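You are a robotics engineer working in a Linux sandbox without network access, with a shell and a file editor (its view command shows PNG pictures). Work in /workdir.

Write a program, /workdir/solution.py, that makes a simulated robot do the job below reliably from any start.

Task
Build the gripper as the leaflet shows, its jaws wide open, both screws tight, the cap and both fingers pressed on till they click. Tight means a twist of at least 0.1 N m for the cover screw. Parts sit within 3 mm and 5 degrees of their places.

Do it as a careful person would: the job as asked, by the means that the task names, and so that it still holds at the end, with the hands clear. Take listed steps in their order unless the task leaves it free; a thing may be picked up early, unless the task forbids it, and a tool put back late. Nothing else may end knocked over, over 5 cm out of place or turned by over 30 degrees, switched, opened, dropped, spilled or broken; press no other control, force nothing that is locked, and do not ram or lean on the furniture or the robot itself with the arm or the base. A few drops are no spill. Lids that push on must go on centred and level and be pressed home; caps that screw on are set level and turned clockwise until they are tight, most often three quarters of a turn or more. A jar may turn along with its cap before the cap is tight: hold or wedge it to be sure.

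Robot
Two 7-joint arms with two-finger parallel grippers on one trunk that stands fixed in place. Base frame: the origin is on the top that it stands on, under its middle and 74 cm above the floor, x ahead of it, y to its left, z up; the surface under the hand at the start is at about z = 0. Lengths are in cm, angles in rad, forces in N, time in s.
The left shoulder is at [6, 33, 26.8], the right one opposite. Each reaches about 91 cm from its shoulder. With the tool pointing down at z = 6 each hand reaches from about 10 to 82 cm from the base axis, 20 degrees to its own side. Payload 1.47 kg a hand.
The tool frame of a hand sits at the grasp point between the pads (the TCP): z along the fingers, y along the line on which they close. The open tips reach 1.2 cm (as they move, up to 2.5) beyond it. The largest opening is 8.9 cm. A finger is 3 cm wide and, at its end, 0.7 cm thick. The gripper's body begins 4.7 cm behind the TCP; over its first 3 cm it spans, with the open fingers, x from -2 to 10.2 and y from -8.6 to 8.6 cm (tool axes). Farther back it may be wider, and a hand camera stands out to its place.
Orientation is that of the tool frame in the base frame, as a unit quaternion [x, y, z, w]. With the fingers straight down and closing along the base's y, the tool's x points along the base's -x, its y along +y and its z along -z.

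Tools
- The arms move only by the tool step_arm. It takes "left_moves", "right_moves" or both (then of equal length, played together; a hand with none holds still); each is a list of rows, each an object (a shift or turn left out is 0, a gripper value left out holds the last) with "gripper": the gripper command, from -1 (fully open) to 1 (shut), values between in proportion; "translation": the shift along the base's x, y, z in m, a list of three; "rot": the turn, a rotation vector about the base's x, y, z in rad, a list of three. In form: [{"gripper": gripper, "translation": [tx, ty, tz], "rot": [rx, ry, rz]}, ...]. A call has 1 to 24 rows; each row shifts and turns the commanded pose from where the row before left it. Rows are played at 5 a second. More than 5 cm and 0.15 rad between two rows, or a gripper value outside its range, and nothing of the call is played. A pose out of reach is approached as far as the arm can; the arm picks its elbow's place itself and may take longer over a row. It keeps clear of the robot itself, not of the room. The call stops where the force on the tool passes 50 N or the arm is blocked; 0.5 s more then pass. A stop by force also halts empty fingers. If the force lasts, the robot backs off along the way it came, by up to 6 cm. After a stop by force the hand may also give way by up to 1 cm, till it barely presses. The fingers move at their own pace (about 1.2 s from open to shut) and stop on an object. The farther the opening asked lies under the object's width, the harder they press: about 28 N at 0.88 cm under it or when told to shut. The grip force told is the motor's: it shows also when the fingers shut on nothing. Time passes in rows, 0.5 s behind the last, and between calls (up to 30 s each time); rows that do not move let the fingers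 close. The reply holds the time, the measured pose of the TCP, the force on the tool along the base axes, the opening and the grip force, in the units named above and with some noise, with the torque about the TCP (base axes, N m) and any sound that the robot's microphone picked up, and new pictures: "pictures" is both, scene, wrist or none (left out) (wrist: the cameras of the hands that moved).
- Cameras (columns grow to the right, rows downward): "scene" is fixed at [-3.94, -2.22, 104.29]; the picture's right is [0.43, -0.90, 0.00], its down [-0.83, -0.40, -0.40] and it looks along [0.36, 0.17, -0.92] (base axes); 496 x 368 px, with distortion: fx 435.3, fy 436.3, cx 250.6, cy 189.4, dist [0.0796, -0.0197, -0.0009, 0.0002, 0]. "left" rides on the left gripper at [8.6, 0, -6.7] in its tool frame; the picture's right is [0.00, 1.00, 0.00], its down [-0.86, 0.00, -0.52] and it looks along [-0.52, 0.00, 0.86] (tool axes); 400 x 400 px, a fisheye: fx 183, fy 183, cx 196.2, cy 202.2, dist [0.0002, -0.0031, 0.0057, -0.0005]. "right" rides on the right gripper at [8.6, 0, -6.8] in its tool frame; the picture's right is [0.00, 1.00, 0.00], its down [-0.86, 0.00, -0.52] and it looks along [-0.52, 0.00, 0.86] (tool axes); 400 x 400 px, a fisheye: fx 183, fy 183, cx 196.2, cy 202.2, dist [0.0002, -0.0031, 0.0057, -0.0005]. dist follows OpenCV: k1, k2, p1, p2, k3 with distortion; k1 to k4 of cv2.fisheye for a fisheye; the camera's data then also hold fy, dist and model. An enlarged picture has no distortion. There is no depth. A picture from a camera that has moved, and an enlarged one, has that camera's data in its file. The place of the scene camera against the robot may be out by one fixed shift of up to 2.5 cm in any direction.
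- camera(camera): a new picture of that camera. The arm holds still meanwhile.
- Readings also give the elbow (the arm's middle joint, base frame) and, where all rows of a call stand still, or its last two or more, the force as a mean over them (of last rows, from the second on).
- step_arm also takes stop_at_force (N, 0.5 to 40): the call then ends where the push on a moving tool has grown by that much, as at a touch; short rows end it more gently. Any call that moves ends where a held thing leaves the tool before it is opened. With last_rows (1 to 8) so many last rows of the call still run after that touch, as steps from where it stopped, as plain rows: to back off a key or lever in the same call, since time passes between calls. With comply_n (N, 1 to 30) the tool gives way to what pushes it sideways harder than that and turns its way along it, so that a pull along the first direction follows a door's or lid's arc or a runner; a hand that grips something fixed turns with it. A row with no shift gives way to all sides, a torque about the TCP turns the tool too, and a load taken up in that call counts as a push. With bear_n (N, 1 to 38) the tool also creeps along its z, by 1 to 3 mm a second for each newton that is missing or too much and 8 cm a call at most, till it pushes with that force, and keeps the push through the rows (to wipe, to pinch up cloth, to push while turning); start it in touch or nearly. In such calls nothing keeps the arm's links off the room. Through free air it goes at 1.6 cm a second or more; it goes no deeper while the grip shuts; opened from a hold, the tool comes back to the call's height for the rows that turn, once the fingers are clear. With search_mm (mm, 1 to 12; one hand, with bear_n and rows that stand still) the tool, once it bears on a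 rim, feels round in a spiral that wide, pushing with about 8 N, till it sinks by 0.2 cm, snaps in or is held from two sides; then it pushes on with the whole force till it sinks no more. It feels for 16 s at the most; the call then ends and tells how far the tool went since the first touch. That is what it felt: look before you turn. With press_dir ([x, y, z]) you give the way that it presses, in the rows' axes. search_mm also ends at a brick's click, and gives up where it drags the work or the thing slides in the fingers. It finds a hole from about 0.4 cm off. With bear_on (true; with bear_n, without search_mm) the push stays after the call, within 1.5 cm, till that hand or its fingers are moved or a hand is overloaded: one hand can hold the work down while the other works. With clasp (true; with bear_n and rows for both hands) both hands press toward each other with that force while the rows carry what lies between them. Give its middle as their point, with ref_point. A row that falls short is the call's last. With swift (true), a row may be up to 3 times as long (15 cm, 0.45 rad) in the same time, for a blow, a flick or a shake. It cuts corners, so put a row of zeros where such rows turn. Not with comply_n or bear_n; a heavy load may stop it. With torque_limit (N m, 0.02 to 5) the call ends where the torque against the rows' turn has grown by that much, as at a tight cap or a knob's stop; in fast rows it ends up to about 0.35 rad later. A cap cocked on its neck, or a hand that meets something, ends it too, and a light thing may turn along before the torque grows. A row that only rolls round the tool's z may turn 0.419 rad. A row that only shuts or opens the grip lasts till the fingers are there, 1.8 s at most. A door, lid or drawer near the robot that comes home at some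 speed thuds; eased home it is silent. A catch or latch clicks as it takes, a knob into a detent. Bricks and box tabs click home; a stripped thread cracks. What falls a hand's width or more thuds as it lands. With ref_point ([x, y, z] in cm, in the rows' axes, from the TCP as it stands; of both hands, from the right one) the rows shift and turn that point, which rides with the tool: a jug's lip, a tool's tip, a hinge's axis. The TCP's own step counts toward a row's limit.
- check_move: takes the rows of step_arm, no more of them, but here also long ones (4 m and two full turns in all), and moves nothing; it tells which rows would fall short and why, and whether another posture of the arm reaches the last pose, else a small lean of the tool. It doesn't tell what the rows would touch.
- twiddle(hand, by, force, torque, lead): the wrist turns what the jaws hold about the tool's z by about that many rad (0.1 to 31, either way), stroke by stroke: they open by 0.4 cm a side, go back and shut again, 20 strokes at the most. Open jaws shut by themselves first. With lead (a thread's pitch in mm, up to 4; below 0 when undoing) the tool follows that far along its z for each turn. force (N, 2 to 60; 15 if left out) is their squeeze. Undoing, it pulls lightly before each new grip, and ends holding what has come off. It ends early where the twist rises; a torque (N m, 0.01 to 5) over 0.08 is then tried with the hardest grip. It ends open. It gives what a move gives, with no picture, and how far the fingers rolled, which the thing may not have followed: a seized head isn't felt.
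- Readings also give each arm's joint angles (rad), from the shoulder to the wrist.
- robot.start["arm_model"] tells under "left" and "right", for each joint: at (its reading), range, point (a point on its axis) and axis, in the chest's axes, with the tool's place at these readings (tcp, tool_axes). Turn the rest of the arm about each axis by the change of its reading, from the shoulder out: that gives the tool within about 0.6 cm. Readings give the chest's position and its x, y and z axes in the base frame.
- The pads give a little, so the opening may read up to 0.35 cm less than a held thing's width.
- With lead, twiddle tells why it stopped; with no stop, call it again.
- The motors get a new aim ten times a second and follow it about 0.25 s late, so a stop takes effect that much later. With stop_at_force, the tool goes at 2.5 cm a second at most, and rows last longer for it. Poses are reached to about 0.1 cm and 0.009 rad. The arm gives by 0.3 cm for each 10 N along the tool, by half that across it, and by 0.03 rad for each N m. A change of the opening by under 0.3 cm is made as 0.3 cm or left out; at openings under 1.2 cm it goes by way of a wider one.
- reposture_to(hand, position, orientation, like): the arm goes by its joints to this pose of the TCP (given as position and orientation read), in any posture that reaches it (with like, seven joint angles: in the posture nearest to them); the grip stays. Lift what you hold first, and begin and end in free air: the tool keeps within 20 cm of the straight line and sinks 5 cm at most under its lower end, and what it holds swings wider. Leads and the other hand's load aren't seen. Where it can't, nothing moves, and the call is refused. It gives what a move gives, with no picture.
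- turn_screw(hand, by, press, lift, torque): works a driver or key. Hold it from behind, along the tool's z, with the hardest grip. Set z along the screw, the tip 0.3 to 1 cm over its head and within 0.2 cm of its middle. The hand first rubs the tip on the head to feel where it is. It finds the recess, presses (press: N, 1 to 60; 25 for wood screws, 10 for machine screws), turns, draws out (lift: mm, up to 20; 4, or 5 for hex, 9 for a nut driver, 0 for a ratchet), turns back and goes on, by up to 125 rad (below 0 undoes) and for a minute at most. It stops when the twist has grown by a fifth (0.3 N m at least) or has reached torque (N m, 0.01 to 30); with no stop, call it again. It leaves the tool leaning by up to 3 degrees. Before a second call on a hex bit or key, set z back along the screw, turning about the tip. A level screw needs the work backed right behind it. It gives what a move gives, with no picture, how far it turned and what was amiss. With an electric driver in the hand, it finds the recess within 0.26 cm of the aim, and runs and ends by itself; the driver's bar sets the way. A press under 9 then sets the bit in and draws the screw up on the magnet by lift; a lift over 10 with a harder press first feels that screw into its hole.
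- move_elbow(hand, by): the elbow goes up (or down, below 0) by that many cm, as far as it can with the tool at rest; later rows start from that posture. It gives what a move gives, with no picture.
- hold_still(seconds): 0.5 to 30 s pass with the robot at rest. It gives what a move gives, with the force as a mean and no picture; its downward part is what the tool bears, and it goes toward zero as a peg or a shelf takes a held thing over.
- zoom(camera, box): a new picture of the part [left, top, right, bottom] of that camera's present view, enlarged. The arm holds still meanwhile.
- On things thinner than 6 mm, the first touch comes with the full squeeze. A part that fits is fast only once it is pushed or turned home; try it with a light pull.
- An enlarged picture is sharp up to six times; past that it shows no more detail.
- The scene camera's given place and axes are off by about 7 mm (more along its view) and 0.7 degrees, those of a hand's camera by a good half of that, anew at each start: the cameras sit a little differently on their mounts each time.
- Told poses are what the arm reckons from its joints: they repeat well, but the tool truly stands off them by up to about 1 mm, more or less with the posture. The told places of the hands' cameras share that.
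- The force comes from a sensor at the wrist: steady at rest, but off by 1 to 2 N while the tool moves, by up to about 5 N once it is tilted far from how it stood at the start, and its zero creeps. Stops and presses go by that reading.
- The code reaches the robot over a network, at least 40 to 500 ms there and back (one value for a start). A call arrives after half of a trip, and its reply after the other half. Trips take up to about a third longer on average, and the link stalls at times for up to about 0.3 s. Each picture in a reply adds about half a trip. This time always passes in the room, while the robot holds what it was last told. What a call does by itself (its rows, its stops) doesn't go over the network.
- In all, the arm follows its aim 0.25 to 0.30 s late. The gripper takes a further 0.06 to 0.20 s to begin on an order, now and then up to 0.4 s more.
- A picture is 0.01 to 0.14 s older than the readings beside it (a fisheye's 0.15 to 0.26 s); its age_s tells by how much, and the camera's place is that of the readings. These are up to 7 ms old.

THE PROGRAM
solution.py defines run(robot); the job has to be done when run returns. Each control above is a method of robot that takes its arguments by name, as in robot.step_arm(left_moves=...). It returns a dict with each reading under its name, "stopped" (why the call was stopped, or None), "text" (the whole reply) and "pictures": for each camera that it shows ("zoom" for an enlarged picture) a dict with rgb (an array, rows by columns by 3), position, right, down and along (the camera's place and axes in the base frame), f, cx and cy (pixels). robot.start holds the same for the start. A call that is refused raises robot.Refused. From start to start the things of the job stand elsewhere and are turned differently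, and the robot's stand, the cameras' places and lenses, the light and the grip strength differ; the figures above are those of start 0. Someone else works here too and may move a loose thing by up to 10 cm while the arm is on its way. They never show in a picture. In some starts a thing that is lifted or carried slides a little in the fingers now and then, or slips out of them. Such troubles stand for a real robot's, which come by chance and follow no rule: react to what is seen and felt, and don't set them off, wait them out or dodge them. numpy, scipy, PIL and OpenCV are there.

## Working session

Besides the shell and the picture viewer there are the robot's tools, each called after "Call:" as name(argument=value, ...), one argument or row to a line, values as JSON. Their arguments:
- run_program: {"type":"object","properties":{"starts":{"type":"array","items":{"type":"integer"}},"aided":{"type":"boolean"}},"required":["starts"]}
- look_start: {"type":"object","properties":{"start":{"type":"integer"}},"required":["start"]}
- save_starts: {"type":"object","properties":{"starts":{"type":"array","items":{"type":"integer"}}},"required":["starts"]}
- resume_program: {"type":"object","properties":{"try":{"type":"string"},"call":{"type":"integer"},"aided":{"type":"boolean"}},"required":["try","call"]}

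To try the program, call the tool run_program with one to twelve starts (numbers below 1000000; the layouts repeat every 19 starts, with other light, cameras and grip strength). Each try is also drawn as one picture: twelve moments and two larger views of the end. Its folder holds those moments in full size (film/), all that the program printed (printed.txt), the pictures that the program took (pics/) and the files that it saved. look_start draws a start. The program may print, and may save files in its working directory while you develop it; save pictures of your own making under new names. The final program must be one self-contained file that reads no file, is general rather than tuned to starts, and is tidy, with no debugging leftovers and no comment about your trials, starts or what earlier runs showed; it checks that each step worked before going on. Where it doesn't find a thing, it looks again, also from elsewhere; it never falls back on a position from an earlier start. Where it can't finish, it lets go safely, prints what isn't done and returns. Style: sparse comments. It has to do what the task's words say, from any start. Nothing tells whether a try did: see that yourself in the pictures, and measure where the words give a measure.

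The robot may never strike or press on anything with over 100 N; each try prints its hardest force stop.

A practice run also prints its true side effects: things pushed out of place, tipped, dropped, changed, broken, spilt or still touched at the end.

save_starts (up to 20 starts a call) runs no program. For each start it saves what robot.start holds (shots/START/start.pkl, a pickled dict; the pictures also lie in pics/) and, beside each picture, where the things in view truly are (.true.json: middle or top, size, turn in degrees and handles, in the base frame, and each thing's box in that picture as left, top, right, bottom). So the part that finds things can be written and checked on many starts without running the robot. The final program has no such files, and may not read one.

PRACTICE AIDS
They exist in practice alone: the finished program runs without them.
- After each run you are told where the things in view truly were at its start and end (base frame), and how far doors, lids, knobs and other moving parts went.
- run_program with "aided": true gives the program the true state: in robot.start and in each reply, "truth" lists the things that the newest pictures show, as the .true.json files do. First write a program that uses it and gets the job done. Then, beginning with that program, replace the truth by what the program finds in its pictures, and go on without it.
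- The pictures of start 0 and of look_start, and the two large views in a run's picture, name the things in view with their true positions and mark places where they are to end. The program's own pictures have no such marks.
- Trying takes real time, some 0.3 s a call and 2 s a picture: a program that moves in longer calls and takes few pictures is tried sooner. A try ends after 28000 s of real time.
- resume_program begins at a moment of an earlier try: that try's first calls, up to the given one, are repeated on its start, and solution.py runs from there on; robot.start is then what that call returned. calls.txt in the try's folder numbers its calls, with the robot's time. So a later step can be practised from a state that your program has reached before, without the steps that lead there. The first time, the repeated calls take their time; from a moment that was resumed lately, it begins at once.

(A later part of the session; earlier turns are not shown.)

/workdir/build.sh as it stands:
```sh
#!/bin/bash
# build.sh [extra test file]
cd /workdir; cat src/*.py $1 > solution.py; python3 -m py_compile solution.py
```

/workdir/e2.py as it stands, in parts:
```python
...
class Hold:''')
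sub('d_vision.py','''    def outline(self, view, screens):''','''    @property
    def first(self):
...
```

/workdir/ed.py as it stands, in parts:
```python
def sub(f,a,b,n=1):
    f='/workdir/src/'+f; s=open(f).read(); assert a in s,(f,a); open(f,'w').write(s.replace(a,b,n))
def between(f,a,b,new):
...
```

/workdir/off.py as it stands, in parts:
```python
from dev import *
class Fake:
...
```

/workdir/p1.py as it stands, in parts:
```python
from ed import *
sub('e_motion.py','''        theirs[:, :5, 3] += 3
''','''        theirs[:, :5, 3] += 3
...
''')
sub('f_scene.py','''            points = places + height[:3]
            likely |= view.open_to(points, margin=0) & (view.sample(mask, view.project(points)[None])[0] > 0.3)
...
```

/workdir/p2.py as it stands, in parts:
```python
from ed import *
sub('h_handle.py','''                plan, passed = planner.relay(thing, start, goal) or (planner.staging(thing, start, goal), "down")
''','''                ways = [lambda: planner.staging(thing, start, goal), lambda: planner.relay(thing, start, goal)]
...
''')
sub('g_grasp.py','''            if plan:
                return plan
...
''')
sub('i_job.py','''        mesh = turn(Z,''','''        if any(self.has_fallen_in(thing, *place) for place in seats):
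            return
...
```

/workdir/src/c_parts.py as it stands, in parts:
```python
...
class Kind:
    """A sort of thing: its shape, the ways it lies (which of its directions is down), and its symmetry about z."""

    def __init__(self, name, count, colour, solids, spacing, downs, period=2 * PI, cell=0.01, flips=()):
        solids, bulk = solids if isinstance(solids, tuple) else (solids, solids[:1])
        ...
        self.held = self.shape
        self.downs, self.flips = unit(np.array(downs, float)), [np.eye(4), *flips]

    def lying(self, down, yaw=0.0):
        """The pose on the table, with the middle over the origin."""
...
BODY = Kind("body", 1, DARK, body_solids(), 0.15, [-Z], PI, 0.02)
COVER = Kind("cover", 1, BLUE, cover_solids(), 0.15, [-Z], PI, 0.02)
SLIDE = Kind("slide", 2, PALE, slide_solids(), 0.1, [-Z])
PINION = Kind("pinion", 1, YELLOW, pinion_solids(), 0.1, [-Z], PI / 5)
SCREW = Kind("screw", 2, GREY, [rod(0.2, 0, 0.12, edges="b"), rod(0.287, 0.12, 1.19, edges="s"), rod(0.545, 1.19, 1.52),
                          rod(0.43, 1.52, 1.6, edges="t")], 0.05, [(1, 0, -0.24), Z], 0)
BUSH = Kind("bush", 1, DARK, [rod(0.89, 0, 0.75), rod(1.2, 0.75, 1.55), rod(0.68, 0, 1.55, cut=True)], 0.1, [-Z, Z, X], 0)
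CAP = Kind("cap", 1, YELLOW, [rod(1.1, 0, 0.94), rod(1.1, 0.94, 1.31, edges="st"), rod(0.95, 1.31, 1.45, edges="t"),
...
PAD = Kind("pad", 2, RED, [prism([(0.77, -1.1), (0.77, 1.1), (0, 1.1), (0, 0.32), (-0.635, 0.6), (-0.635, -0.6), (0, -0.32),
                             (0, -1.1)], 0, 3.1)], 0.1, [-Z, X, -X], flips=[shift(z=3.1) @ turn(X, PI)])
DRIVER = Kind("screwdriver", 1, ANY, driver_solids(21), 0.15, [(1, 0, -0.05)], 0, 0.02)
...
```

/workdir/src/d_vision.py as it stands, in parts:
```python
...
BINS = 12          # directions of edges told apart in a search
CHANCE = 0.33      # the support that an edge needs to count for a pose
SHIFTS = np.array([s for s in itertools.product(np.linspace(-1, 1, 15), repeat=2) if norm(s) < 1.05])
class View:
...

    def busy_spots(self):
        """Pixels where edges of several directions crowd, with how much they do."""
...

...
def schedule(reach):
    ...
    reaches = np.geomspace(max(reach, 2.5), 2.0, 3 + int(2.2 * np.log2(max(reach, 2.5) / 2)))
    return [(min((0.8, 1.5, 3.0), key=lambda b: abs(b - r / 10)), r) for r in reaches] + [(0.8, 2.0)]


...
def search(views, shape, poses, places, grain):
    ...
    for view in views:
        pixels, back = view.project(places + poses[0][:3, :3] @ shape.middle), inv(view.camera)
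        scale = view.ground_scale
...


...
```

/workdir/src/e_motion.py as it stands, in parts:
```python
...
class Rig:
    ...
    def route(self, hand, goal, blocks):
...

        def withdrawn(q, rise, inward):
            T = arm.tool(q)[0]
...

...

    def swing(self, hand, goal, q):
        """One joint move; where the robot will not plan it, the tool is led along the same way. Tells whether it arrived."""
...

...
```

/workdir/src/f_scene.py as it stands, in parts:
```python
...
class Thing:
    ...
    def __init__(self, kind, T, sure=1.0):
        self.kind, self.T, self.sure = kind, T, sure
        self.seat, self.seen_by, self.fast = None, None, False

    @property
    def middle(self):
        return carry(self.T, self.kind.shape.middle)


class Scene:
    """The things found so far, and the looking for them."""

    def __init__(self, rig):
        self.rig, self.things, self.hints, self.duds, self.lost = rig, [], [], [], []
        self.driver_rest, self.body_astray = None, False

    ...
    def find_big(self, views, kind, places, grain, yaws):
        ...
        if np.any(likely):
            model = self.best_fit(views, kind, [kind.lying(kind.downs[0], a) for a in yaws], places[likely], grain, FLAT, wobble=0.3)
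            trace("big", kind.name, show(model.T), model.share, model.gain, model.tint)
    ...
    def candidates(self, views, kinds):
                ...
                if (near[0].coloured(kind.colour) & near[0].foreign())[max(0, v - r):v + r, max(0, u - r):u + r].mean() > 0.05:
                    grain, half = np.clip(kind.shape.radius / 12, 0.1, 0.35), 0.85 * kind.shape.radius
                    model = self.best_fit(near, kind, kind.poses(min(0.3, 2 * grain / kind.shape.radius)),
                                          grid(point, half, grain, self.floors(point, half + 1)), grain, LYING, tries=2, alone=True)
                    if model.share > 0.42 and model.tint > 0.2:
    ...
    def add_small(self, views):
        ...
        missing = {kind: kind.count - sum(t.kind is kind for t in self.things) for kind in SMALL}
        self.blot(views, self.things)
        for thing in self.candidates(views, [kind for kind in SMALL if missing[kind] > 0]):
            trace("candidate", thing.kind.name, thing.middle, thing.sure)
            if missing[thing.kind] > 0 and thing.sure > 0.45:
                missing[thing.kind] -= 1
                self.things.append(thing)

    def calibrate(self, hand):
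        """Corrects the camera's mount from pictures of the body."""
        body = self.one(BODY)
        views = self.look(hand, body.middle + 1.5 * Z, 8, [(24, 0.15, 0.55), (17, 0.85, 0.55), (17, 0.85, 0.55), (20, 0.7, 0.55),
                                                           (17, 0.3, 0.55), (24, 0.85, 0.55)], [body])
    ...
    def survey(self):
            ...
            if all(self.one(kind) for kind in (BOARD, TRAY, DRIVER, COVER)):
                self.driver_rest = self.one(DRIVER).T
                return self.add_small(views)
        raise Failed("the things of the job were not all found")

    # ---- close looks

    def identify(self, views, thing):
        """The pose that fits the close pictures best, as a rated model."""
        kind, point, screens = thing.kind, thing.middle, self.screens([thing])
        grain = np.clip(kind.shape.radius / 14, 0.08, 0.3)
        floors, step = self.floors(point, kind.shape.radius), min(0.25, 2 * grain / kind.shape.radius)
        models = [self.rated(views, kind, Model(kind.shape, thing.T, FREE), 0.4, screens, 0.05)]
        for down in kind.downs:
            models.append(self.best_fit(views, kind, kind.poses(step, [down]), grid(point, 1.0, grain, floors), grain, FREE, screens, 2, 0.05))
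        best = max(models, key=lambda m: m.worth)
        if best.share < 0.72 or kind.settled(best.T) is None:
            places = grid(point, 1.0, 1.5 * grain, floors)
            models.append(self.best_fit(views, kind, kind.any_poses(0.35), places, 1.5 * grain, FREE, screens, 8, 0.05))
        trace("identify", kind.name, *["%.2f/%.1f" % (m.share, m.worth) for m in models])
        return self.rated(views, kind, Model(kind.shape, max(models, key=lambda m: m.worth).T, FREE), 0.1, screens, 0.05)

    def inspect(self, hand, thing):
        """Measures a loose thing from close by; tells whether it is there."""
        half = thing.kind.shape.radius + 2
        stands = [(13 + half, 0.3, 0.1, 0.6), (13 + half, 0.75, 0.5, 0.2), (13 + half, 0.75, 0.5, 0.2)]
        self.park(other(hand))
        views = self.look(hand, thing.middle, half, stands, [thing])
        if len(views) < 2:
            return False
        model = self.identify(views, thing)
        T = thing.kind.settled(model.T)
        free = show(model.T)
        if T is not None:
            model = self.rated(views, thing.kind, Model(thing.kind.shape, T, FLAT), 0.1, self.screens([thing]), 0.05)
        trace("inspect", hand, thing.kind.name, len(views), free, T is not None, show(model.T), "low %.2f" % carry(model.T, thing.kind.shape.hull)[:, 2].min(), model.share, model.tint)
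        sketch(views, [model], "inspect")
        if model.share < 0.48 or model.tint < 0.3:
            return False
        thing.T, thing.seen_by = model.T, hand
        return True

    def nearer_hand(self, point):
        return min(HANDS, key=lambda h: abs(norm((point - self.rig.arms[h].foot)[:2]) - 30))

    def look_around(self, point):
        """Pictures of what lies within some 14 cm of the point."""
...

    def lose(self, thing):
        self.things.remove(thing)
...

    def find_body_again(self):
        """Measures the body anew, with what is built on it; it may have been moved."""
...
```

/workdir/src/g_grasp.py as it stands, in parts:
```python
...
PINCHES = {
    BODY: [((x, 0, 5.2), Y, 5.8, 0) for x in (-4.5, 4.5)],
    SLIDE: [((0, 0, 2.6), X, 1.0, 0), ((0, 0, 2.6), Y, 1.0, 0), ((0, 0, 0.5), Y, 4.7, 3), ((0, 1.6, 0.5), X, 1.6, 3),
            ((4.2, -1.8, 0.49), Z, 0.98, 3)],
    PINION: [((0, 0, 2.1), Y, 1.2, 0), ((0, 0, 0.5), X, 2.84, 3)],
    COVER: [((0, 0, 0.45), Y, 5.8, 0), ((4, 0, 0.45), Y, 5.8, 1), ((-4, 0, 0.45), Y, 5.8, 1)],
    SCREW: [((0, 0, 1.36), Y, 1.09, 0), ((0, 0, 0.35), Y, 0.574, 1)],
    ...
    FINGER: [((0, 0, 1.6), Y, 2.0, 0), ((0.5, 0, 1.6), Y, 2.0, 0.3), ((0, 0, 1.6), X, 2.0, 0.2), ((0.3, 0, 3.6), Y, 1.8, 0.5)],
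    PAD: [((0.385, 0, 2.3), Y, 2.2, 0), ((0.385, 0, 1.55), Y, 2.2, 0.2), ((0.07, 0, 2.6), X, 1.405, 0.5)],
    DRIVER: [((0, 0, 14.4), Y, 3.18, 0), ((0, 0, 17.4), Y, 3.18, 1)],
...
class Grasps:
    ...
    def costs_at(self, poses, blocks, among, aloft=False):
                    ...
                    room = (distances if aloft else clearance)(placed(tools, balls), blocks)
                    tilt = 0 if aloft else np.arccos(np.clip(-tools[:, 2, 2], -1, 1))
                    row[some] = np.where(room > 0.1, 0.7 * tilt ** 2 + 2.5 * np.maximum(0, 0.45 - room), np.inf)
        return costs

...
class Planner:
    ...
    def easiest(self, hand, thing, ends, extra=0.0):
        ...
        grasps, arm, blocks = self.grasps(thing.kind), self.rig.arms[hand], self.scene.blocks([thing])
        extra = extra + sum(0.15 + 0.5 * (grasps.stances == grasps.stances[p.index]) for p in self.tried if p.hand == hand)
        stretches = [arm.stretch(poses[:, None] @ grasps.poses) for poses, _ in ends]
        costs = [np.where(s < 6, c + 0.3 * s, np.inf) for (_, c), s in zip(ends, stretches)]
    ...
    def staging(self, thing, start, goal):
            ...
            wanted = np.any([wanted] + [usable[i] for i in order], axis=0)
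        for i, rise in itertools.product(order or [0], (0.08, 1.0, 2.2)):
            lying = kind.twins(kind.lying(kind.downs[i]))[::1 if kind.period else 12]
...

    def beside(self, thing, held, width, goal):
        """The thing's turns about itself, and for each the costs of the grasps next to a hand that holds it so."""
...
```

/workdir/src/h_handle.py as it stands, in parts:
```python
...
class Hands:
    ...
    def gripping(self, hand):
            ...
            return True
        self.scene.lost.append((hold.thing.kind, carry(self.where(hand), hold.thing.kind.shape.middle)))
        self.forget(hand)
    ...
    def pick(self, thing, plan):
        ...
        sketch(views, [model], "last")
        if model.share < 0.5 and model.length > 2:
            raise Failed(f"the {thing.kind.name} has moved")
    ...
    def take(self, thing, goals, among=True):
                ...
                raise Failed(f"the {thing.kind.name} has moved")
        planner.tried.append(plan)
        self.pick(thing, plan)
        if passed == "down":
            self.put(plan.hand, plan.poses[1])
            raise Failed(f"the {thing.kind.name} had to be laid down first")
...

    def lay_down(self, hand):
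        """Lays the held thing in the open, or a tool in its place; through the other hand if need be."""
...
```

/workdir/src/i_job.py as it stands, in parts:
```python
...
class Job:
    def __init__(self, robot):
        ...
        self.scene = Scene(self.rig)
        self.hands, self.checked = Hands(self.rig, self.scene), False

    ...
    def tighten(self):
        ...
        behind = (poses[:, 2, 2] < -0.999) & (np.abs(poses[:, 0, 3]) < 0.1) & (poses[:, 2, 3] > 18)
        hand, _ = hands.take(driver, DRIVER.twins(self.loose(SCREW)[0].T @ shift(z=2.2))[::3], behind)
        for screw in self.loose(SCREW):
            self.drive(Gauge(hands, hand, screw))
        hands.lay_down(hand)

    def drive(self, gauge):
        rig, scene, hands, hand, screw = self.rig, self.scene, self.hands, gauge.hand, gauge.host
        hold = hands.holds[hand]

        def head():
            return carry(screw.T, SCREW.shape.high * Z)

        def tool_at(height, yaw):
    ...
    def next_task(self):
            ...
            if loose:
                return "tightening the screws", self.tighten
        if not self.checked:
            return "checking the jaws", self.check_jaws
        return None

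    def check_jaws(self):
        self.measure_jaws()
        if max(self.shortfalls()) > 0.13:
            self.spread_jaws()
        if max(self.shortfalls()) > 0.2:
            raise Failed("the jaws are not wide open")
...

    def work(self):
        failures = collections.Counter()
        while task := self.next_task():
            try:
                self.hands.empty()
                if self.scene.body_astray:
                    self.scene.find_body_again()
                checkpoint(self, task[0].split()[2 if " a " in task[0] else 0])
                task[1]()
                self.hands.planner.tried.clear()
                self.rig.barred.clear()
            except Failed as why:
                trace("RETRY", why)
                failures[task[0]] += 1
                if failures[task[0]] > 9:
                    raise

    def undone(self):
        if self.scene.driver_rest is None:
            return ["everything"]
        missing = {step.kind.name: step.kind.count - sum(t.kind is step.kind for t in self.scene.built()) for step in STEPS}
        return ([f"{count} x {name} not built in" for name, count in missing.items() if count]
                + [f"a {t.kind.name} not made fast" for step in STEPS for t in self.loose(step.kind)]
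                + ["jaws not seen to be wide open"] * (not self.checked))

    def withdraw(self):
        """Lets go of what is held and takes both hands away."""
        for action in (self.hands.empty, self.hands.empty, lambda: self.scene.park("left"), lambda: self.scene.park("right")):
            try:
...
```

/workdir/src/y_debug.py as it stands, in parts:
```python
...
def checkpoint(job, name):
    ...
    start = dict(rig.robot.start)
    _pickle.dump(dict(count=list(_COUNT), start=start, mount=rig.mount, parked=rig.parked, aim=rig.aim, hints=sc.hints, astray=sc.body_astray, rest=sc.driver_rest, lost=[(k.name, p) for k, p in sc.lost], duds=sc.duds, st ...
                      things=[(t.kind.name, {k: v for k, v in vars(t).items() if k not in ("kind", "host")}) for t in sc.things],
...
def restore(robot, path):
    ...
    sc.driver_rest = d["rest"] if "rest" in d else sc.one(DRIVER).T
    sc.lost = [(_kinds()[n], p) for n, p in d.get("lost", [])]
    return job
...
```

```bash
cd /workdir; rm -rf src_bak5; cp -r src src_bak5; cat > e1.py <<'E'
from ed import *
# --- route
between('e_motion.py','        def withdrawn(q, rise, inward):','    def swing(self',
'''        def withdrawn(q):
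            T = arm.tool(q)[0]
            inward = unit((arm.foot - T[:3, 3]) * (1, 1, 0))
            ways = [rise * (Z + k * inward) for k in (0, 0.5, -1) for rise in (5, 10, 16, 22)]
            ways += [10 * (np.cos(a) * X + np.sin(a) * Y + 0.3 * Z) for a in np.arange(6) * PI / 3]
            return arm.solve(np.array([shift(*way) @ T for way in ways]), [q] * len(ways), 12)[0]

        if clear(start, goal, 2.5):
            return [goal]
        for margin in (2.5, 1.2):
            outs = [q for q in withdrawn(start) if clear(start, q, margin)] + [start]
            ins = [q for q in withdrawn(goal) if clear(q, goal, margin)] + [goal]
            for attempt in range(60):
                path = [outs[attempt % len(outs)], ins[attempt % len(ins)]]
                if attempt >= 12:
                    path.insert(1, (np.mean(path, 0) + self.random.normal(0, 0.1 + 0.012 * attempt, 7)).clip(*arm.limits.T))
                if all(clear(a, b, margin) for a, b in zip(path, path[1:])):
                    return [q for q in path if q is not start and q is not goal] + [goal]
        return None

''')
# --- kinds
sub('c_parts.py','''    """A sort of thing: its shape, the ways it lies (which of its directions is down), and its symmetry about z."""

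    def __init__(self, name, count, colour, solids, spacing, downs, period=2 * PI, cell=0.01, flips=()):''',
'''    """A sort of thing: its shape, its symmetry about z, and which of its directions are down when it is laid or has fallen."""

    def __init__(self, name, count, colour, solids, spacing, downs, period=2 * PI, cell=0.01, flips=(), falls=()):''')
sub('c_parts.py','''[np.eye(4), *flips]
''','''[np.eye(4), *flips]
        self.rests = unit(np.array([*downs, *falls], float))
''')
sub('c_parts.py','cover_solids(), 0.15, [-Z], PI, 0.02)','cover_solids(), 0.15, [-Z], PI, 0.02, falls=[Z])')
sub('c_parts.py','slide_solids(), 0.1, [-Z])','''slide_solids(), 0.1, [-Z],
             falls=[(0, -0.78, 0.62), (0.46, 0.66, 0.59), -X, (0.58, 0.82, 0), -Y, (0.4, 0, 0.92)])''')
sub('c_parts.py','[-Z], PI / 5)','[-Z], PI / 5, falls=[(0.89, 0, 0.45), X, Z])')
sub('c_parts.py','''BUSH = Kind("bush", 1, DARK, [rod(0.89, 0, 0.75), rod(1.2, 0.75, 1.55), rod(0.68, 0, 1.55, cut=True)], 0.1, [-Z, Z, X], 0)''',
'''BUSH = Kind("bush", 1, DARK, [rod(0.89, 0, 0.75), rod(1.2, 0.75, 1.55), rod(0.68, 0, 1.55, cut=True)], 0.1, [-Z, Z, X], 0,
            falls=[(0.93, 0, -0.38)])''')
sub('c_parts.py','flips=[shift(z=3.1) @ turn(X, PI)])','flips=[shift(z=3.1) @ turn(X, PI)],\n           falls=[(-0.62, 0.79, 0), Y])')
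# --- vision
sub('d_vision.py','''    def busy_spots(self):''','''    def erase(self, model):
        """Takes the model's own edges out of the picture."""
        known = np.zeros(self.rgb.shape[:2], bool)
        points, tangents, lengths = model.outline(self, [])
        for k in np.linspace(-0.5, 0.5, 5):
            known[tuple(self.project(carry(model.T, points + k * tangents * lengths[:, None])).round().astype(int).T[::-1])] = True
        self.cache, self.spreads = {blur: self.field(blur).copy() for blur in BLURS}, {}
        for blur in BLURS:
            self.cache[blur][grown(known, 1.5 + blur), :2] = 0

    def crowding(self, colour, size):
        """How densely edges lie on this colour, round each pixel."""
        a, b, floor = cv2.split(self.field(0.8))
        power = np.hypot(a, b)
        return cv2.GaussianBlur(power / (power + 3 * floor ** 2) * grown(self.coloured(colour), 2), (0, 0), size)

    def busy_spots(self):''')
sub('d_vision.py','CHANCE = 0.33 ','BLURS = (0.8, 1.5, 3.0)\nCHANCE = 0.33 ')
sub('d_vision.py','min((0.8, 1.5, 3.0), key','min(BLURS, key')
sub('d_vision.py','''        pixels, back = view.project(places + poses[0][:3, :3] @ shape.middle), inv(view.camera)''',
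'''        pixels, back = view.project(places + carry(poses[0], shape.middle)), inv(view.camera)''')
# --- scene
sub('f_scene.py','''        self.seat, self.seen_by, self.fast = None, None, False
''','''        self.seat, self.seen_by, self.share, self.fast = None, None, 1.0, False
''')
sub('f_scene.py','''        return carry(self.T, self.kind.shape.middle)
''','''        return carry(self.T, self.kind.shape.middle)

    @property
    def lowest(self):
        return carry(self.T, self.kind.shape.hull)[:, 2].min()
''')
sub('f_scene.py','self.rig, self.things, self.hints, self.duds, self.lost = rig, [], [], [], []\n        self.driver_rest, self.body_astray = None, False',
 'self.rig, self.things, self.lost = rig, [], []\n        self.doubtful, self.hints, self.duds = [], [], []\n        self.surveyed, self.driver_rest, self.body_astray = False, None, False')
sub('f_scene.py','''            model = self.best_fit(views, kind, [kind.lying(kind.downs[0], a) for a in yaws], places''','''            model = self.best_fit(views, kind, [kind.lying(kind.downs[0], a) for a in yaws], places''')
sub('f_scene.py','''kind.poses(min(0.3, 2 * grain / kind.shape.radius)),
                                          grid(point, half, grain, self.floors(point, half + 1)), grain, LYING, tries=2, alone=True)''',
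'''poses, grid(point, half, grain, self.floors(point, half + 1)), grain, LYING, tries=2, alone=True)''')
sub('f_scene.py','''0.85 * kind.shape.radius
''','''0.85 * kind.shape.radius
                    poses = kind.poses(min(0.3, 2 * grain / kind.shape.radius), kind.rests if self.surveyed else kind.downs)
''')
between('f_scene.py','        self.blot(views, self.things)\n        for thing in self.candidates','    def calibrate',
'''        self.blot(views, self.things)
        self.doubtful = []
        for thing in self.candidates(views, [kind for kind in SMALL if missing[kind] > 0]):
            trace("candidate", thing.kind.name, thing.middle, thing.sure)
            if missing[thing.kind] > 0 and thing.sure > 0.45:
                missing[thing.kind] -= 1
                self.things.append(thing)
            elif thing.sure > 0.25:
                self.doubtful.append(thing)

''')
sub('f_scene.py','''                self.driver_rest = self.one(DRIVER).T
                return self.add_small(views)
''','''                self.add_small(views)
                self.surveyed = True
                return
''')
between('f_scene.py','    def identify(self','    def nearer_hand',
'''    def identify(self, views, thing):
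        """The pose that fits the close pictures best, as a rated model."""
        kind, point, screens = thing.kind, thing.middle, self.screens([thing])
        grain = np.clip(kind.shape.radius / 14, 0.08, 0.3)
        floors, step = self.floors(point, kind.shape.radius), min(0.25, 2 * grain / kind.shape.radius)
        if thing.lowest > floors[-1] + 0.5:
            floors = thing.lowest + np.array([-0.25, 0, 0.25])
        models = [self.rated(views, kind, Model(kind.shape, thing.T @ U, FREE), 0.4, screens, 0.05)
                  for U in [np.eye(4)] + [shift(z=0.8) @ turn(X, PI)] * (kind is COVER)]
        for down in kind.rests:
            models.append(self.best_fit(views, kind, kind.poses(step, [down]), grid(point, 1.0, grain, floors), grain, FREE, screens, 2, 0.05))
        best = max(models, key=lambda m: m.worth)
        if best.share < 0.72 or kind.settled(best.T) is None:
            places = grid(point, 1.0, 1.5 * grain, floors)
            models.append(self.best_fit(views, kind, kind.any_poses(0.35), places, 1.5 * grain, FREE, screens, 8, 0.05))
        trace("identify", kind.name, *["%.2f/%.1f" % (m.share, m.worth) for m in models])
        return self.rated(views, kind, Model(kind.shape, max(models, key=lambda m: m.worth).T, FREE), 0.1, screens, 0.05)

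    def inspect(self, hand, thing):
        """Measures a loose thing from close by; tells whether it is there."""
        half = thing.kind.shape.radius + 2
        stands = [(13 + half, 0.3, 0.1, 0.6), (13 + half, 0.75, 0.5, 0.2), (13 + half, 0.75, 0.5, 0.2)]
        self.park(other(hand))
        views = self.look(hand, thing.middle, half, stands, [thing])
        if len(views) < 2:
            return False
        model = self.identify(views, thing)
        T = thing.kind.settled(model.T) if thing.lowest < BOARD_TOP + 0.5 else None
        free = show(model.T)
        if T is not None:
            model = self.rated(views, thing.kind, Model(thing.kind.shape, T, FLAT), 0.1, self.screens([thing]), 0.05)
        trace("inspect", hand, thing.kind.name, len(views), free, T is not None, show(model.T), "low %.2f" % carry(model.T, thing.kind.shape.hull)[:, 2].min(), model.share, model.tint)
        sketch(views, [model], "inspect")
        if model.share < (0.44 if thing.kind is SCREW else 0.48) or model.tint < 0.3:
            return False
        thing.T, thing.seen_by, thing.share = model.T, hand, model.share
        return True

''')
between('f_scene.py','    def lose(self, thing):','    def find_body_again',
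'''    def search_assembly(self, kind):
        """Adds a thing that has fallen on or against what is built."""
        body, shape, whole = self.one(BODY), kind.shape, self.assembly()
        hand, grain = self.nearer_hand(body.middle), np.clip(shape.radius / 7, 0.15, 0.45)
        self.park(other(hand))
        views = self.look(hand, body.middle + Z, 11, [(27, 0.3, 0.6), (25, 0.8, 0.5), (25, 0.8, 0.5), (25, 0.8, 0.5)], self.built())
        if len(views) < 2:
            return
        views = fit(views, [whole], 0.6)
        places = grid(body.middle, 9 + 0.3 * shape.radius, grain, np.arange(0.3, 12, grain))
        room = distances(np.c_[places, np.zeros(len(places))][:, None], [b for s, T in whole.placed() for b in blocks_of(s.solids, T)])
        places = places[np.minimum(room, places[:, 2] + 9 * (room > 3.9)) < min(3.9, 0.8 * shape.radius)]
        places = places[~np.any([s.inside(carry(inv(T), places)) for s, T in whole.placed()], axis=0) | (kind is COVER)]
        crowds = []
        for view in views:
            view.erase(whole)
            crowding = view.crowding(kind.colour, 0.45 * shape.radius * view.scale_at(body.middle))
            u, v = view.project(places).clip(0, 2 * view.half - 1).astype(int).T
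            crowds.append(np.sqrt(crowding[v, u]))
        poses = [shift(*-carry(T, shape.middle)) @ T for T in kind.any_poses(min(0.35, 1.3 / shape.radius))]
        places = places[np.argsort(-np.sum(crowds, axis=0))[:np.clip(5_000_000 // len(poses), 600, 12000)]]
        model = self.best_fit(views, kind, poses, places, grain, FREE, self.screens(), 20, 0.05)
        trace("on the assembly", kind.name, show(model.T), model.share, model.length, model.tint)
        sketch(views, [model], "fallen")
        if model.share > 0.4 and model.tint > 0.3:
            self.things.append(Thing(kind, model.T))

    def lose(self, thing):
        self.things.remove(thing)
        self.lost.append((thing.kind, thing.middle))

    def leads(self, kind):
        """Loose things of this kind to look at: one just lost, those known, then what a wider and wider search brings."""
        def known():
            return sorted((t for t in self.things if t.kind is kind and t.seat is None), key=lambda t: -t.sure)

        def found_by(search, *arguments):
            before = list(self.things)
            search(*arguments)
            return [t for t in known() if t not in before]

        while entry := next((entry for entry in self.lost if entry[0] is kind), None):
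            self.lost = [e for e in self.lost if e is not entry]
            yield from found_by(self.add_missing, self.look_around(entry[1]), kind, entry[1], 16)
            if norm((entry[1] - self.one(BODY).middle)[:2]) < 20:
                yield from found_by(self.search_assembly, kind)
        yield from known()
        for x, ys in (None, None), *SCANS:
            if x:
                yield from found_by(self.add_missing, self.scan(x, ys)[1], kind, (35, 0), (30, 65))
            guesses = [t.T for t in self.doubtful if t.kind is kind][:3]
            guesses += [shift(*p[:2], self.floor_at(p)) @ kind.lying(kind.downs[0]) for p in self.hints[:3] if kind in SMALL]
            for thing in (Thing(kind, T, 0) for T in guesses):
                if all(norm((thing.middle - p)[:2]) > 1 for p in self.duds):
                    self.things.append(thing)
                    yield thing
        yield from found_by(self.search_assembly, kind)

    def seek(self, kind):
        """A loose thing of this kind, measured from close by."""
        for _ in range(2):
            for thing in self.leads(kind):
                if thing.seen_by or self.inspect(self.nearer_hand(thing.middle), thing):
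                    return thing
                self.duds.append(thing.middle)
                self.things.remove(thing)
        raise Failed(f"no {kind.name} found")

''')
E
python3 e1.py; ./build.sh
```

```text
(no output)
```

```bash
cd /workdir; cat > e2.py <<'E'
from ed import *
between('f_scene.py','    def leads(self, kind):','    def find_body_again',
'''    def leads(self, kind):
        """Loose things of this kind to look at: one just lost, those known, then what a wider and wider search brings."""
        def known():
            return sorted((t for t in self.things if t.kind is kind and t.seat is None), key=lambda t: -t.sure)

        def found_by(search, *arguments):
            before = list(self.things)
            search(*arguments)
            return [t for t in known() if t not in before]

        def around(point):
            yield from found_by(self.add_missing, self.look_around(point), kind, point, 16)
            if norm((point - self.one(BODY).middle)[:2]) < 20:
                yield from found_by(self.search_assembly, kind)

        while self.lost:
            yield from around(self.lost.pop())
        for thing in known():
            yield thing
            yield from around(thing.middle)
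        for x, ys in (None, None), *SCANS:
            if x:
                yield from found_by(self.add_missing, self.scan(x, ys)[1], kind, (35, 0), (30, 65))
            guesses, earlier = [t.T for t in self.doubtful if t.kind is kind][:3], len(self.duds)
            guesses += [shift(*p[:2], self.floor_at(p)) @ kind.lying(kind.downs[0]) for p in self.hints[:4] if kind in SMALL]
            for thing in (Thing(kind, T, 0) for T in guesses):
                if all(norm((thing.middle - p)[:2]) > 1.2 for p in self.duds[earlier:]):
                    self.things.append(thing)
                    yield thing
        yield from found_by(self.search_assembly, kind)

    def seek(self, kind):
        """A loose thing of this kind, measured from close by."""
        for thing in self.leads(kind):
            if thing.seen_by or self.inspect(self.nearer_hand(thing.middle), thing):
                return thing
            self.duds.append(thing.middle)
            self.things.remove(thing)
        raise Failed(f"no {kind.name} found")

''')
sub('f_scene.py','self.lost.append((thing.kind, thing.middle))','self.lost.append(thing.middle)')
sub('h_handle.py','self.scene.lost.append((hold.thing.kind, carry(self.where(hand), hold.thing.kind.shape.middle)))','self.scene.lost.append(carry(self.where(hand), hold.thing.kind.shape.middle))')
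sub('y_debug.py','lost=[(k.name, p) for k, p in sc.lost]','lost=sc.lost')
sub('y_debug.py','sc.lost = [(_kinds()[n], p) for n, p in d.get("lost", [])]','sc.lost = [p[1] if len(p) == 2 else p for p in d.get("lost", [])]; sc.surveyed = True')
sub('h_handle.py','if model.share < 0.5 and model.length > 2:','if model.share < min(0.5, 0.7 * thing.share) and model.length > 2:')
# planner
sub('g_grasp.py','''                    tilt = 0 if aloft else np.arccos(np.clip(-tools[:, 2, 2], -1, 1))
                    row[some] = np.where(room > 0.1, 0.7 * tilt ** 2 + 2.5 * np.maximum(0, 0.45 - room), np.inf)
''','''                    row[some] = np.where(room > 0.1, 2.5 * np.maximum(0, 0.45 - room), np.inf)
                    if not aloft:
                        row[some] += 0.7 * np.arccos(np.clip(-tools[:, 2, 2], -1, 1)) ** 2
                        row[some] += 0.4 * (4 - distances(placed(tools, PALM_BALLS), COLUMNS))
''')
sub('g_grasp.py','''        extra = extra + sum(0.15 + 0.5 * (grasps.stances == grasps.stances[p.index]) for p in self.tried if p.hand == hand)
''','''        for plan in self.tried:
            alike = (grasps.poses[:, :3, :3] * plan.grasp[:3, :3]).sum((1, 2))
            extra = extra + (0.15 + 0.6 * np.exp(3 * (alike - 3))) * (plan.hand == hand)
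''')
between('g_grasp.py','        for i, rise in itertools.product(order or [0]','    def beside',
'''        for i in order or [0]:
            places = [shift(*spot) @ turn(Z, a * PI / 4) @ kind.lying(kind.downs[i]) for a in range(8)]
            if kind.period:
                ends = [self.end(thing, kind.twins(T), np.isfinite(goal[1]).any(0)) for T in places]
                places = [T for T, end in zip(places, ends) if any(self.easiest(h, thing, [end, goal]) for h in HANDS)] or places
            for rise in (0.08, 1.0, 2.2):
                plan = self.direct(thing, start, [shift(z=rise) @ U for T in places for U in kind.twins(T)[::1 if kind.period else 12]])
                if plan:
                    return plan, "down"
        return None

''')
# driver back
sub('h_handle.py','''        planner.tried.append(plan)
''','''        planner.tried.append(plan)
        if thing.kind is DRIVER and scene.driver_rest is None:
            scene.driver_rest = thing.T
''')
sub('i_job.py','''            self.drive(Gauge(hands, hand, screw))
        hands.lay_down(hand)
''','''            self.drive(Gauge(hands, hand, screw))

    def return_driver(self):
        """Sees that the screwdriver lies where it was found, and lays it there if it does not."""
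        driver, rest = self.scene.seek(DRIVER), self.scene.driver_rest
        astray = norm((driver.middle - carry(rest, DRIVER.shape.middle))[:2]) > 2.5 or angle_between(driver.T[:3, 2], rest[:3, 2]) > 0.2
        if astray:
            self.hands.lay_down(self.hands.take(driver, DRIVER.twins(shift(z=0.08) @ rest)[::2])[0])
        self.driver_out = astray
''')
sub('i_job.py','''        hand, _ = hands.take(driver, DRIVER''','''        self.driver_out = True
        hand, _ = hands.take(driver, DRIVER''')
sub('i_job.py','self.hands, self.checked = Hands(self.rig, self.scene), False','self.hands, self.driver_out, self.checked = Hands(self.rig, self.scene), False, False')
sub('i_job.py','''                return "tightening the screws", self.tighten
''','''                return "tightening the screws", self.tighten
            if self.driver_out and step.kind is SCREW:
                return "putting the screwdriver back", self.return_driver
''')
sub('i_job.py','''        if max(self.shortfalls()) > 0.13:
            self.spread_jaws()
''','''        for _ in range(2):
            if max(self.shortfalls()) > 0.13:
                self.spread_jaws()
''')
between('i_job.py','    def work(self):','    def withdraw',
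'''    def work(self):
        tries = collections.Counter()
        while task := self.next_task():
            progress = task[0], len(self.scene.built()), sum(t.fast for t in self.scene.built())
            tries[progress] += 1
            if tries[progress] > 12:
                raise Failed(f"{task[0]} does not succeed")
            try:
                self.hands.empty()
                if self.scene.body_astray:
                    self.scene.find_body_again()
                checkpoint(self, task[0].split()[2 if " a " in task[0] else 0])
                task[1]()
                self.hands.planner.tried.clear()
                self.rig.barred.clear()
            except Failed as why:
                trace("RETRY", why)
                print(f"While {task[0]}: {why}.")

    def undone(self):
        if not self.scene.surveyed:
            return ["everything"]
        missing = {step.kind.name: step.kind.count - sum(t.kind is step.kind for t in self.scene.built()) for step in STEPS}
        return ([f"{count} x {name} not built in" for name, count in missing.items() if count]
                + [f"a {t.kind.name} not made fast" for step in STEPS for t in self.loose(step.kind)]
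                + ["screwdriver not seen back in its place"] * self.driver_out + ["jaws not seen to be wide open"] * (not self.checked))

''')
sub('i_job.py','''(self.hands.empty, self.hands.empty, lambda''','''(self.hands.empty, self.hands.empty, self.hands.abandon, lambda''')
sub('h_handle.py','''    def lay_down(self, hand):''','''    def abandon(self):
        """Lowers what could not be laid in a chosen place until it touches, and lets go."""
        for hand in list(self.holds):
            tool = self.rig.aim[hand]
            self.rig.line(hand, backed(tool, Z, -tool[2, 3]), 0.4, stop_at_force=4)
            self.let_go(hand)

    def lay_down(self, hand):''')
E
python3 e2.py; ./build.sh; cat t16.py
```

```text
from off import *
import sys,time
job=load(sys.argv[1],sys.argv[2]); sc=job.scene; pl=job.hands.planner
for t in sc.things: print(t.kind.name, t.middle.round(1), '%.2f'%t.sure, t.seen_by, t.seat is not None)
kind={k.name:k for k in (SCREW,COVER,FINGER,PAD,SLIDE,CAP,BUSH,PINION)}[sys.argv[3]]
step=next(s for s in STEPS if s.kind is kind)
for th in [t for t in sc.things if t.kind is kind and t.seat is None]:
    goals=[T for host,seat in job.open_seats(step) for T in kind.twins(host.T@seat)]
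    start=pl.end(th,kind.twins(th.T)); goal=pl.end(th,goals)
    g=pl.grasps(kind)
    print(show(th.T),'start grasps',np.isfinite(start[1]).sum(),'goal',np.isfinite(goal[1]).sum(),'both',(np.isfinite(start[1]).any(0)&np.isfinite(goal[1]).any(0)).sum())
    for h in HANDS:
        s=job.rig.arms[h].stretch(start[0][:,None]@g.poses)
        print(h,'within reach',(np.isfinite(start[1])&(s<6)).sum(), (np.isfinite(start[1])&(s<1)).sum())
        t0=time.time(); p=pl.easiest(h,th,[start]); print('  any pick',p and (p.cost,show(p.grasp),show(p.poses[0]@p.grasp)),time.time()-t0)
```

```bash
cd /workdir; python3 - <<'E'
from ed import *
sub('i_job.py','> 2.5 or angle_between(driver.T[:3, 2], rest[:3, 2]) > 0.2','> 3.5 or angle_between(driver.T[:3, 2], rest[:3, 2]) > 0.35')
E
./build.sh; cat > t21.py <<'E'
from off import *
import sys,time
run=sys.argv[1]; rnd=np.random.default_rng(int(sys.argv[3]))
for name in sys.argv[2].split(','):
    kind={k.name:k for k in (SCREW,COVER,FINGER,PAD,SLIDE,CAP,BUSH,PINION)}[name]
    ck=sorted(glob.glob(f'runs/{run}/check_{name}_*.pkl'),key=lambda f:int(f.split('_')[-1][:-4]))[0].split('check_')[1][:-4]
    for down in kind.rests:
        job=load(run,ck); sc=job.scene; pl=job.hands.planner; step=next(s for s in STEPS if s.kind is kind)
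        th=next(t for t in sc.things if t.kind is kind and t.seat is None)
        while 1:
            p=np.r_[sc.one(BODY).middle[:2]+rnd.uniform(-16,16,2),0]; p[2]=sc.floor_at(p)
            if distances(np.r_[p+Z,kind.shape.radius+0.3][None,None],sc.blocks([th,sc.one(BOARD),sc.one(TRAY)]))>0 and len(sc.floors(p,kind.shape.radius))==1: break
        th.T=shift(*p)@kind.lying(down,rnd.uniform(0,6.3)); th.seen_by=sc.nearer_hand(p)
        goals=[T for host,seat in job.open_seats(step) for T in kind.twins(host.T@seat)]; t0=time.time(); log=[]
        for n in range(6):
            start=pl.end(th,kind.twins(th.T)); plan=pl.direct(th,start,goals); passed=None
            if plan is None:
                goal=pl.end(th,goals); ways=[lambda: pl.staging(th,start,goal),lambda: pl.relay(th,start,goal)]
                a,b=ways[::-1] if len(pl.tried)%4==3 else ways
                plan,passed=a() or b() or (None,None)
            if plan is None: log.append('NONE(%d)'%np.isfinite(start[1]).sum()); break
            pl.tried.append(plan)
            if passed=='down':
                T=plan.poses[1]; r=carry(T,kind.shape.hull)[:,2].min()-sc.floor_at(T[:3,3]); th.T=shift(z=-r)@T; log.append('down%s r%.1f c%.1f'%((-T[2,:3]).round(1),r,plan.cost))
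            else:
                if passed:
                    m=pl.meeting(plan.hand,plan.grasp,passed[1]@passed[0].grasp,opening(passed[0].width)); log.append('relay c%.1f+%.1f %s'%(plan.cost,passed[0].cost,m is not None))
                else: log.append('direct c%.1f'%plan.cost)
                break
        print(name,down.round(1),(p-sc.one(BODY).middle)[:2].round(),log,'%.0fs'%(time.time()-t0),flush=True)
E
(python3 t21.py 027_start24 slide,pinion,cover,screw 0 > o1.txt 2>&1 &  python3 t21.py 027_start24 bush,cap,finger,pad 0 > o2.txt 2>&1; wait); cat o1.txt o2.txt
```

```text
slide [-0. -0. -1.] [-15. -15.] ['direct c1.0'] 1s
slide [ 0.  -0.8  0.6] [13.  3.] ['relay c3.3+1.0 True'] 27s
slide [0.5 0.7 0.6] [  7. -10.] ['relay c6.3+0.3 True'] 10s
slide [-1. -0. -0.] [-12.   5.] ['down[-0. -0. -1.] r2.2 c4.1', 'direct c0.8'] 5s
slide [0.6 0.8 0. ] [-12.   7.] ['down[-0. -0. -1.] r2.2 c4.0', 'direct c0.7'] 5s
slide [-0. -1. -0.] [-14.  -5.] ['direct c1.9'] 1s
slide [0.4 0.  0.9] [-13.   3.] ['relay c3.6+0.3 True'] 22s
pinion [-0. -0. -1.] [  6. -10.] ['direct c1.0'] 2s
pinion [0.9 0.  0.5] [ -4. -13.] ['relay c5.1+0.8 True'] 73s
pinion [1. 0. 0.] [14. -2.] ['direct c3.7'] 1s
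pinion [0. 0. 1.] [14. -1.] ['relay c4.1+1.1 True'] 72s
cover [-0. -0. -1.] [-15.   7.] ['direct c4.3'] 0s
cover [0. 0. 1.] [-12.  -7.] ['NONE(0)'] 3s
Traceback (most recent call last):
  File "/workdir/t21.py", line 9, in <module>
    th=next(t for t in sc.things if t.kind is kind and t.seat is None)
StopIteration
bush [-0. -0. -1.] [ 4. -7.] ['direct c1.9'] 2s
bush [0. 0. 1.] [-15.  10.] ['down[ 1. -0. -0.] r1.0 c5.8', 'direct c6.3'] 4s
bush [1. 0. 0.] [3. 7.] ['down[ 1. -0. -0.] r0.1 c0.8', 'direct c6.3'] 5s
bush [ 0.9  0.  -0.4] [14. 10.] ['direct c5.0'] 1s
cap [-0. -0. -1.] [  7. -10.] ['direct c0.9'] 2s
cap [0. 0. 1.] [ 1. -6.] ['down[ 1. -0. -0.] r2.2 c6.6', 'direct c3.8'] 11s
cap [1. 0. 0.] [-15. -12.] ['direct c4.0'] 1s
finger [-1. -0. -0.] [15.  6.] ['direct c2.8'] 1s
finger [1. 0. 0.] [-12.   7.] ['direct c4.3'] 1s
finger [-0. -1. -0.] [12. -9.] ['direct c3.7'] 0s
finger [0. 1. 0.] [-13.  11.] ['direct c4.3'] 0s
finger [-0. -0. -1.] [-14.  -5.] ['direct c0.4'] 2s
pad [-0. -0. -1.] [-2.  9.] ['direct c1.1'] 1s
pad [1. 0. 0.] [-14.  -3.] ['direct c6.2'] 0s
pad [-1. -0. -0.] [-13.   3.] ['direct c2.8'] 1s
pad [-0.6  0.8  0. ] [  6. -10.] ['NONE(0)'] 16s
pad [0. 1. 0.] [ -4. -13.] ['direct c6.5'] 1s
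```

```bash
cd /workdir; python3 - <<'E'
from ed import *
sub('g_grasp.py','''    COVER: [((0, 0, 0.45), Y, 5.8, 0), ((4, 0, 0.45), Y, 5.8, 1), ((-4, 0, 0.45), Y, 5.8, 1)],''',
'''    COVER: [((x, 0, z), Y, 5.8, abs(x) / 4 + 0.45 - z) for x in (0, 4, -4) for z in (0.45, 0.35)],''')
sub('g_grasp.py','''((0.07, 0, 2.6), X, 1.405, 0.5)],''','''((0.07, 0, 2.6), X, 1.405, 0.5),
          ((0.25, 0, 1.55), Z, 3.1, 3)],''')
sub('g_grasp.py','''    BODY: [((x, 0, 5.2), Y, 5.8, 0) for x in (-4.5, 4.5)],
''','')
E
./build.sh; (python3 t21.py 027_start24 cover 0 > o1.txt 2>&1;  python3 t21.py 027_start26 screw,cover 1 >> o1.txt 2>&1 &  python3 t21.py 027_start24 pad 0 > o2.txt 2>&1; wait); cat o1.txt o2.txt
cat > xi.py <<'E'

_dropped, _rnd = set(), np.random.default_rng()
def _drop(job, hand, tool):
    rig, hands = job.rig, job.hands
    hands.go(hand, [shift(*_rnd.uniform((-2.5, -2.5, 0), (2.5, 2.5, 3))) @ tool], job.scene.blocks())
    trace("INJECT", hands.holds[hand].thing.kind.name, show(hands.where(hand)))
    rig.jaws(hand, hands.holds[hand].width + 1); rig.rest(hand); rig.jaws(hand, 0); hands.check(hand)
_insert, _drive = Job.insert, Job.drive
def _ins(self, gauge, step, seat):
    if step.kind not in _dropped:
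        _dropped.add(step.kind)
        _drop(self, gauge.hand, backed(self.hands.tool_for(gauge.hand, gauge.host.T @ seat), Z, step.entry + 5))
    return _insert(self, gauge, step, seat)
Job.insert = _ins
E
./build.sh xi.py
```

```text
Still running in the background as job /tmp/bash_jobs.1000/97483074ce6b (pid 6713).
```

```bash
cd /workdir; cat o1.txt o2.txt; ps aux | grep t21 | head -3
```

```text
cover [-0. -0. -1.] [-15. -15.] ['direct c5.1'] 0s
cover [0. 0. 1.] [-16.  11.] ['relay c3.8+4.0 True'] 8s
screw [ 1.   0.  -0.2] [ 0. 14.] ['direct c4.1'] 1s
screw [0. 0. 1.] [14. -6.] ['down[ 1.  -0.  -0.2] r2.2 c5.1', 'direct c4.2'] 9s
pad [-0. -0. -1.] [ 4. -7.] ['direct c2.5'] 1s
pad [1. 0. 0.] [-15.  10.] ['direct c7.3'] 1s
pad [-1. -0. -0.] [3. 7.] ['direct c2.7'] 1s
pad [-0.6  0.8  0. ] [14. 10.] ['down[-1. -0. -0.] r0.1 c5.9', 'direct c3.0'] 16s
pad [0. 1. 0.] [  7. -10.] ['direct c6.8'] 1s
agent     6953  0.0  0.0   4320  2692 ?        S    06:39   0:00 grep t21
```

```bash
cd /workdir; kill 6723; sleep 3; tail -5 solution.py; grep -c INJECT solution.py
```

```text
    if step.kind not in _dropped:
        _dropped.add(step.kind)
        _drop(self, gauge.hand, backed(self.hands.tool_for(gauge.hand, gauge.host.T @ seat), Z, step.entry + 5))
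    return _insert(self, gauge, step, seat)
Job.insert = _ins
1
```

Call:
run_program(
  starts=[38,39],
)

```text
start 38: the program ran to its end; ended at 805 s after 464 calls; force stops 0; side effects: none; picture: runs/029_start38/film.png
truly, at the start (base frame, cm): gripper body middle [32.1, 8.5, 4.4], turned -102.0 degrees; toothed slide middle [29.8, 42.0, 2.6], turned -90.0 degrees; red finger pad middle [44.1, 18.5, 1.6], turned -158.0 degrees; toothed slide middle [21.5, 38.0, 2.2], turned -11.0 degrees; red finger pad middle [63.6, 38.5, 1.6], turned 138.0 degrees; brass pinion middle [14.6, -6.0, 1.3], turned -56.0 degrees; blue slotted cover middle [35.3, -13.5, 1.3], turned -90.0 degrees; flanged bush middle [34.9, -33.5, 0.8], turned 73.0 degrees; gripper finger middle [30.0, 22.2, 1.1], turned -112.0 degrees; gripper finger middle [41.9, 31.9, 1.9], turned -12.0 degrees; yellow shaft cap middle [22.3, 2.4, 0.7], turned 144.0 degrees; cover screw middle [41.4, 5.0, 0.4], turned 129.0 degrees; cover screw middle [22.6, 6.4, 0.4], turned -37.0 degrees; gripper leaflet middle [62.3, 7.4, 13.3], turned -90.0 degrees; jaw board middle [36.8, 36.5, 0.5], turned -90.0 degrees; cross screwdriver middle [44.3, -16.5, 2.4], turned -90.0 degrees
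truly, at the end (base frame, cm): gripper body middle [32.1, 8.5, 4.4], turned -102.0 degrees; toothed slide middle [31.8, 6.8, 6.7], turned 78.0 degrees; red finger pad middle [44.1, 18.5, 1.6], turned -158.0 degrees; toothed slide middle [32.5, 10.2, 6.7], turned -102.0 degrees; red finger pad middle [63.6, 38.5, 1.6], turned 138.0 degrees; brass pinion middle [32.1, 8.5, 6.3], turned -171.0 degrees; blue slotted cover middle [32.1, 8.5, 6.5], turned 78.0 degrees; flanged bush middle [34.9, -33.5, 0.8], turned 73.0 degrees; gripper finger middle [30.0, 22.2, 1.1], turned -112.0 degrees; gripper finger middle [41.9, 31.9, 1.9], turned -12.0 degrees; yellow shaft cap middle [22.3, 2.4, 0.7], turned 144.0 degrees; cover screw middle [42.4, 5.1, 0.4], turned 80.0 degrees; cover screw middle [32.4, 4.9, 7.7], turned -70.0 degrees
While putting a slide in: a thing left the jaws.
While putting a pinion in: a thing left the jaws.
While putting a cover in: a thing left the jaws.
While putting a screw in: a thing left the jaws.
While putting a screw in: no way to take the screw.
While putting a screw in: no way to take the screw.
While putting a screw in: no way to take the screw.
While putting a screw in: no way to take the screw.
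While putting a screw in: no way to take the screw.
While putting a screw in: no way to take the screw.
While putting a screw in: no way to take the screw.
While putting a screw in: no way to take the screw.
While putting a screw in: no way to take the screw.
While putting a screw in: no way to take the screw.
While putting a screw in: no way to take the screw.
Stopped: putting a screw in does not succeed
Not done: 2 x screw not built in; 1 x bush not built in; 1 x cap not built in; 2 x finger not built in; 2 x pad not built in; jaws not seen to be wide open

start 39: the program ran to its end; ended at 449 s after 261 calls; force stops 0; side effects: none; picture: runs/029_start39/film.png
truly, at the start (base frame, cm): gripper body middle [31.6, 7.5, 4.4], turned -85.0 degrees; toothed slide middle [27.5, 38.6, 2.6], turned -88.0 degrees; red finger pad middle [36.6, 23.5, 2.5], turned -124.0 degrees; toothed slide middle [47.2, -2.7, 1.7], turned -74.0 degrees; red finger pad middle [23.7, -2.7, 1.6], turned -38.0 degrees; brass pinion middle [43.2, 11.0, 1.3], turned -114.0 degrees; blue slotted cover middle [35.3, -18.5, 1.3], turned -90.0 degrees; flanged bush middle [23.6, -7.8, 0.8], turned 146.0 degrees; gripper finger middle [21.6, 42.3, 1.9], turned 150.0 degrees; gripper finger middle [31.5, 45.1, 1.9], turned 115.0 degrees; yellow shaft cap middle [21.4, -24.0, 0.7], turned 131.0 degrees; cover screw middle [37.4, -2.4, 0.4], turned 179.0 degrees; cover screw middle [22.2, 3.3, 0.4], turned 138.0 degrees; jaw board middle [34.7, 33.4, 0.5], turned -88.0 degrees; cross screwdriver middle [44.3, -21.5, 2.4], turned -90.0 degrees; cover board middle [36.8, -21.5, 0.9], turned -90.0 degrees
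truly, at the end (base frame, cm): gripper body middle [31.6, 7.5, 4.4], turned -85.0 degrees; toothed slide middle [31.4, 9.3, 6.7], turned -85.0 degrees; red finger pad middle [36.6, 23.5, 2.5], turned -124.0 degrees; toothed slide middle [31.9, 5.7, 6.7], turned 95.0 degrees; red finger pad middle [23.7, -2.7, 1.6], turned -38.0 degrees; brass pinion middle [31.8, 5.3, 6.4], turned 28.0 degrees; blue slotted cover middle [35.3, -18.5, 1.3], turned -90.0 degrees; flanged bush middle [23.6, -7.8, 0.8], turned 146.0 degrees; gripper finger middle [21.6, 42.3, 1.9], turned 150.0 degrees; gripper finger middle [31.5, 45.1, 1.9], turned 114.0 degrees; yellow shaft cap middle [21.4, -24.0, 0.7], turned 131.0 degrees; cover screw middle [37.4, -2.4, 0.4], turned 179.0 degrees; cover screw middle [22.2, 3.3, 0.4], turned 138.0 degrees
While putting a slide in: a thing left the jaws.
While putting a pinion in: a thing left the jaws.
While putting a pinion in: no way to take the pinion.
While putting a pinion in: no way to take the pinion.
While putting a pinion in: no way to take the pinion.
While putting a pinion in: no way to take the pinion.
While putting a pinion in: no way to take the pinion.
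While putting a pinion in: no way to take the pinion.
While putting a pinion in: no way to take the pinion.
While putting a pinion in: no way to take the pinion.
While putting a pinion in: no way to take the pinion.
While putting a pinion in: no way to take the pinion.
While putting a pinion in: no way to take the pinion.
Stopped: putting a pinion in does not succeed
Not done: 1 x pinion not built in; 1 x cover not built in; 2 x screw not built in; 1 x bush not built in; 1 x cap not built in; 2 x finger not built in; 2 x pad not built in; jaws not seen to be wide open
```

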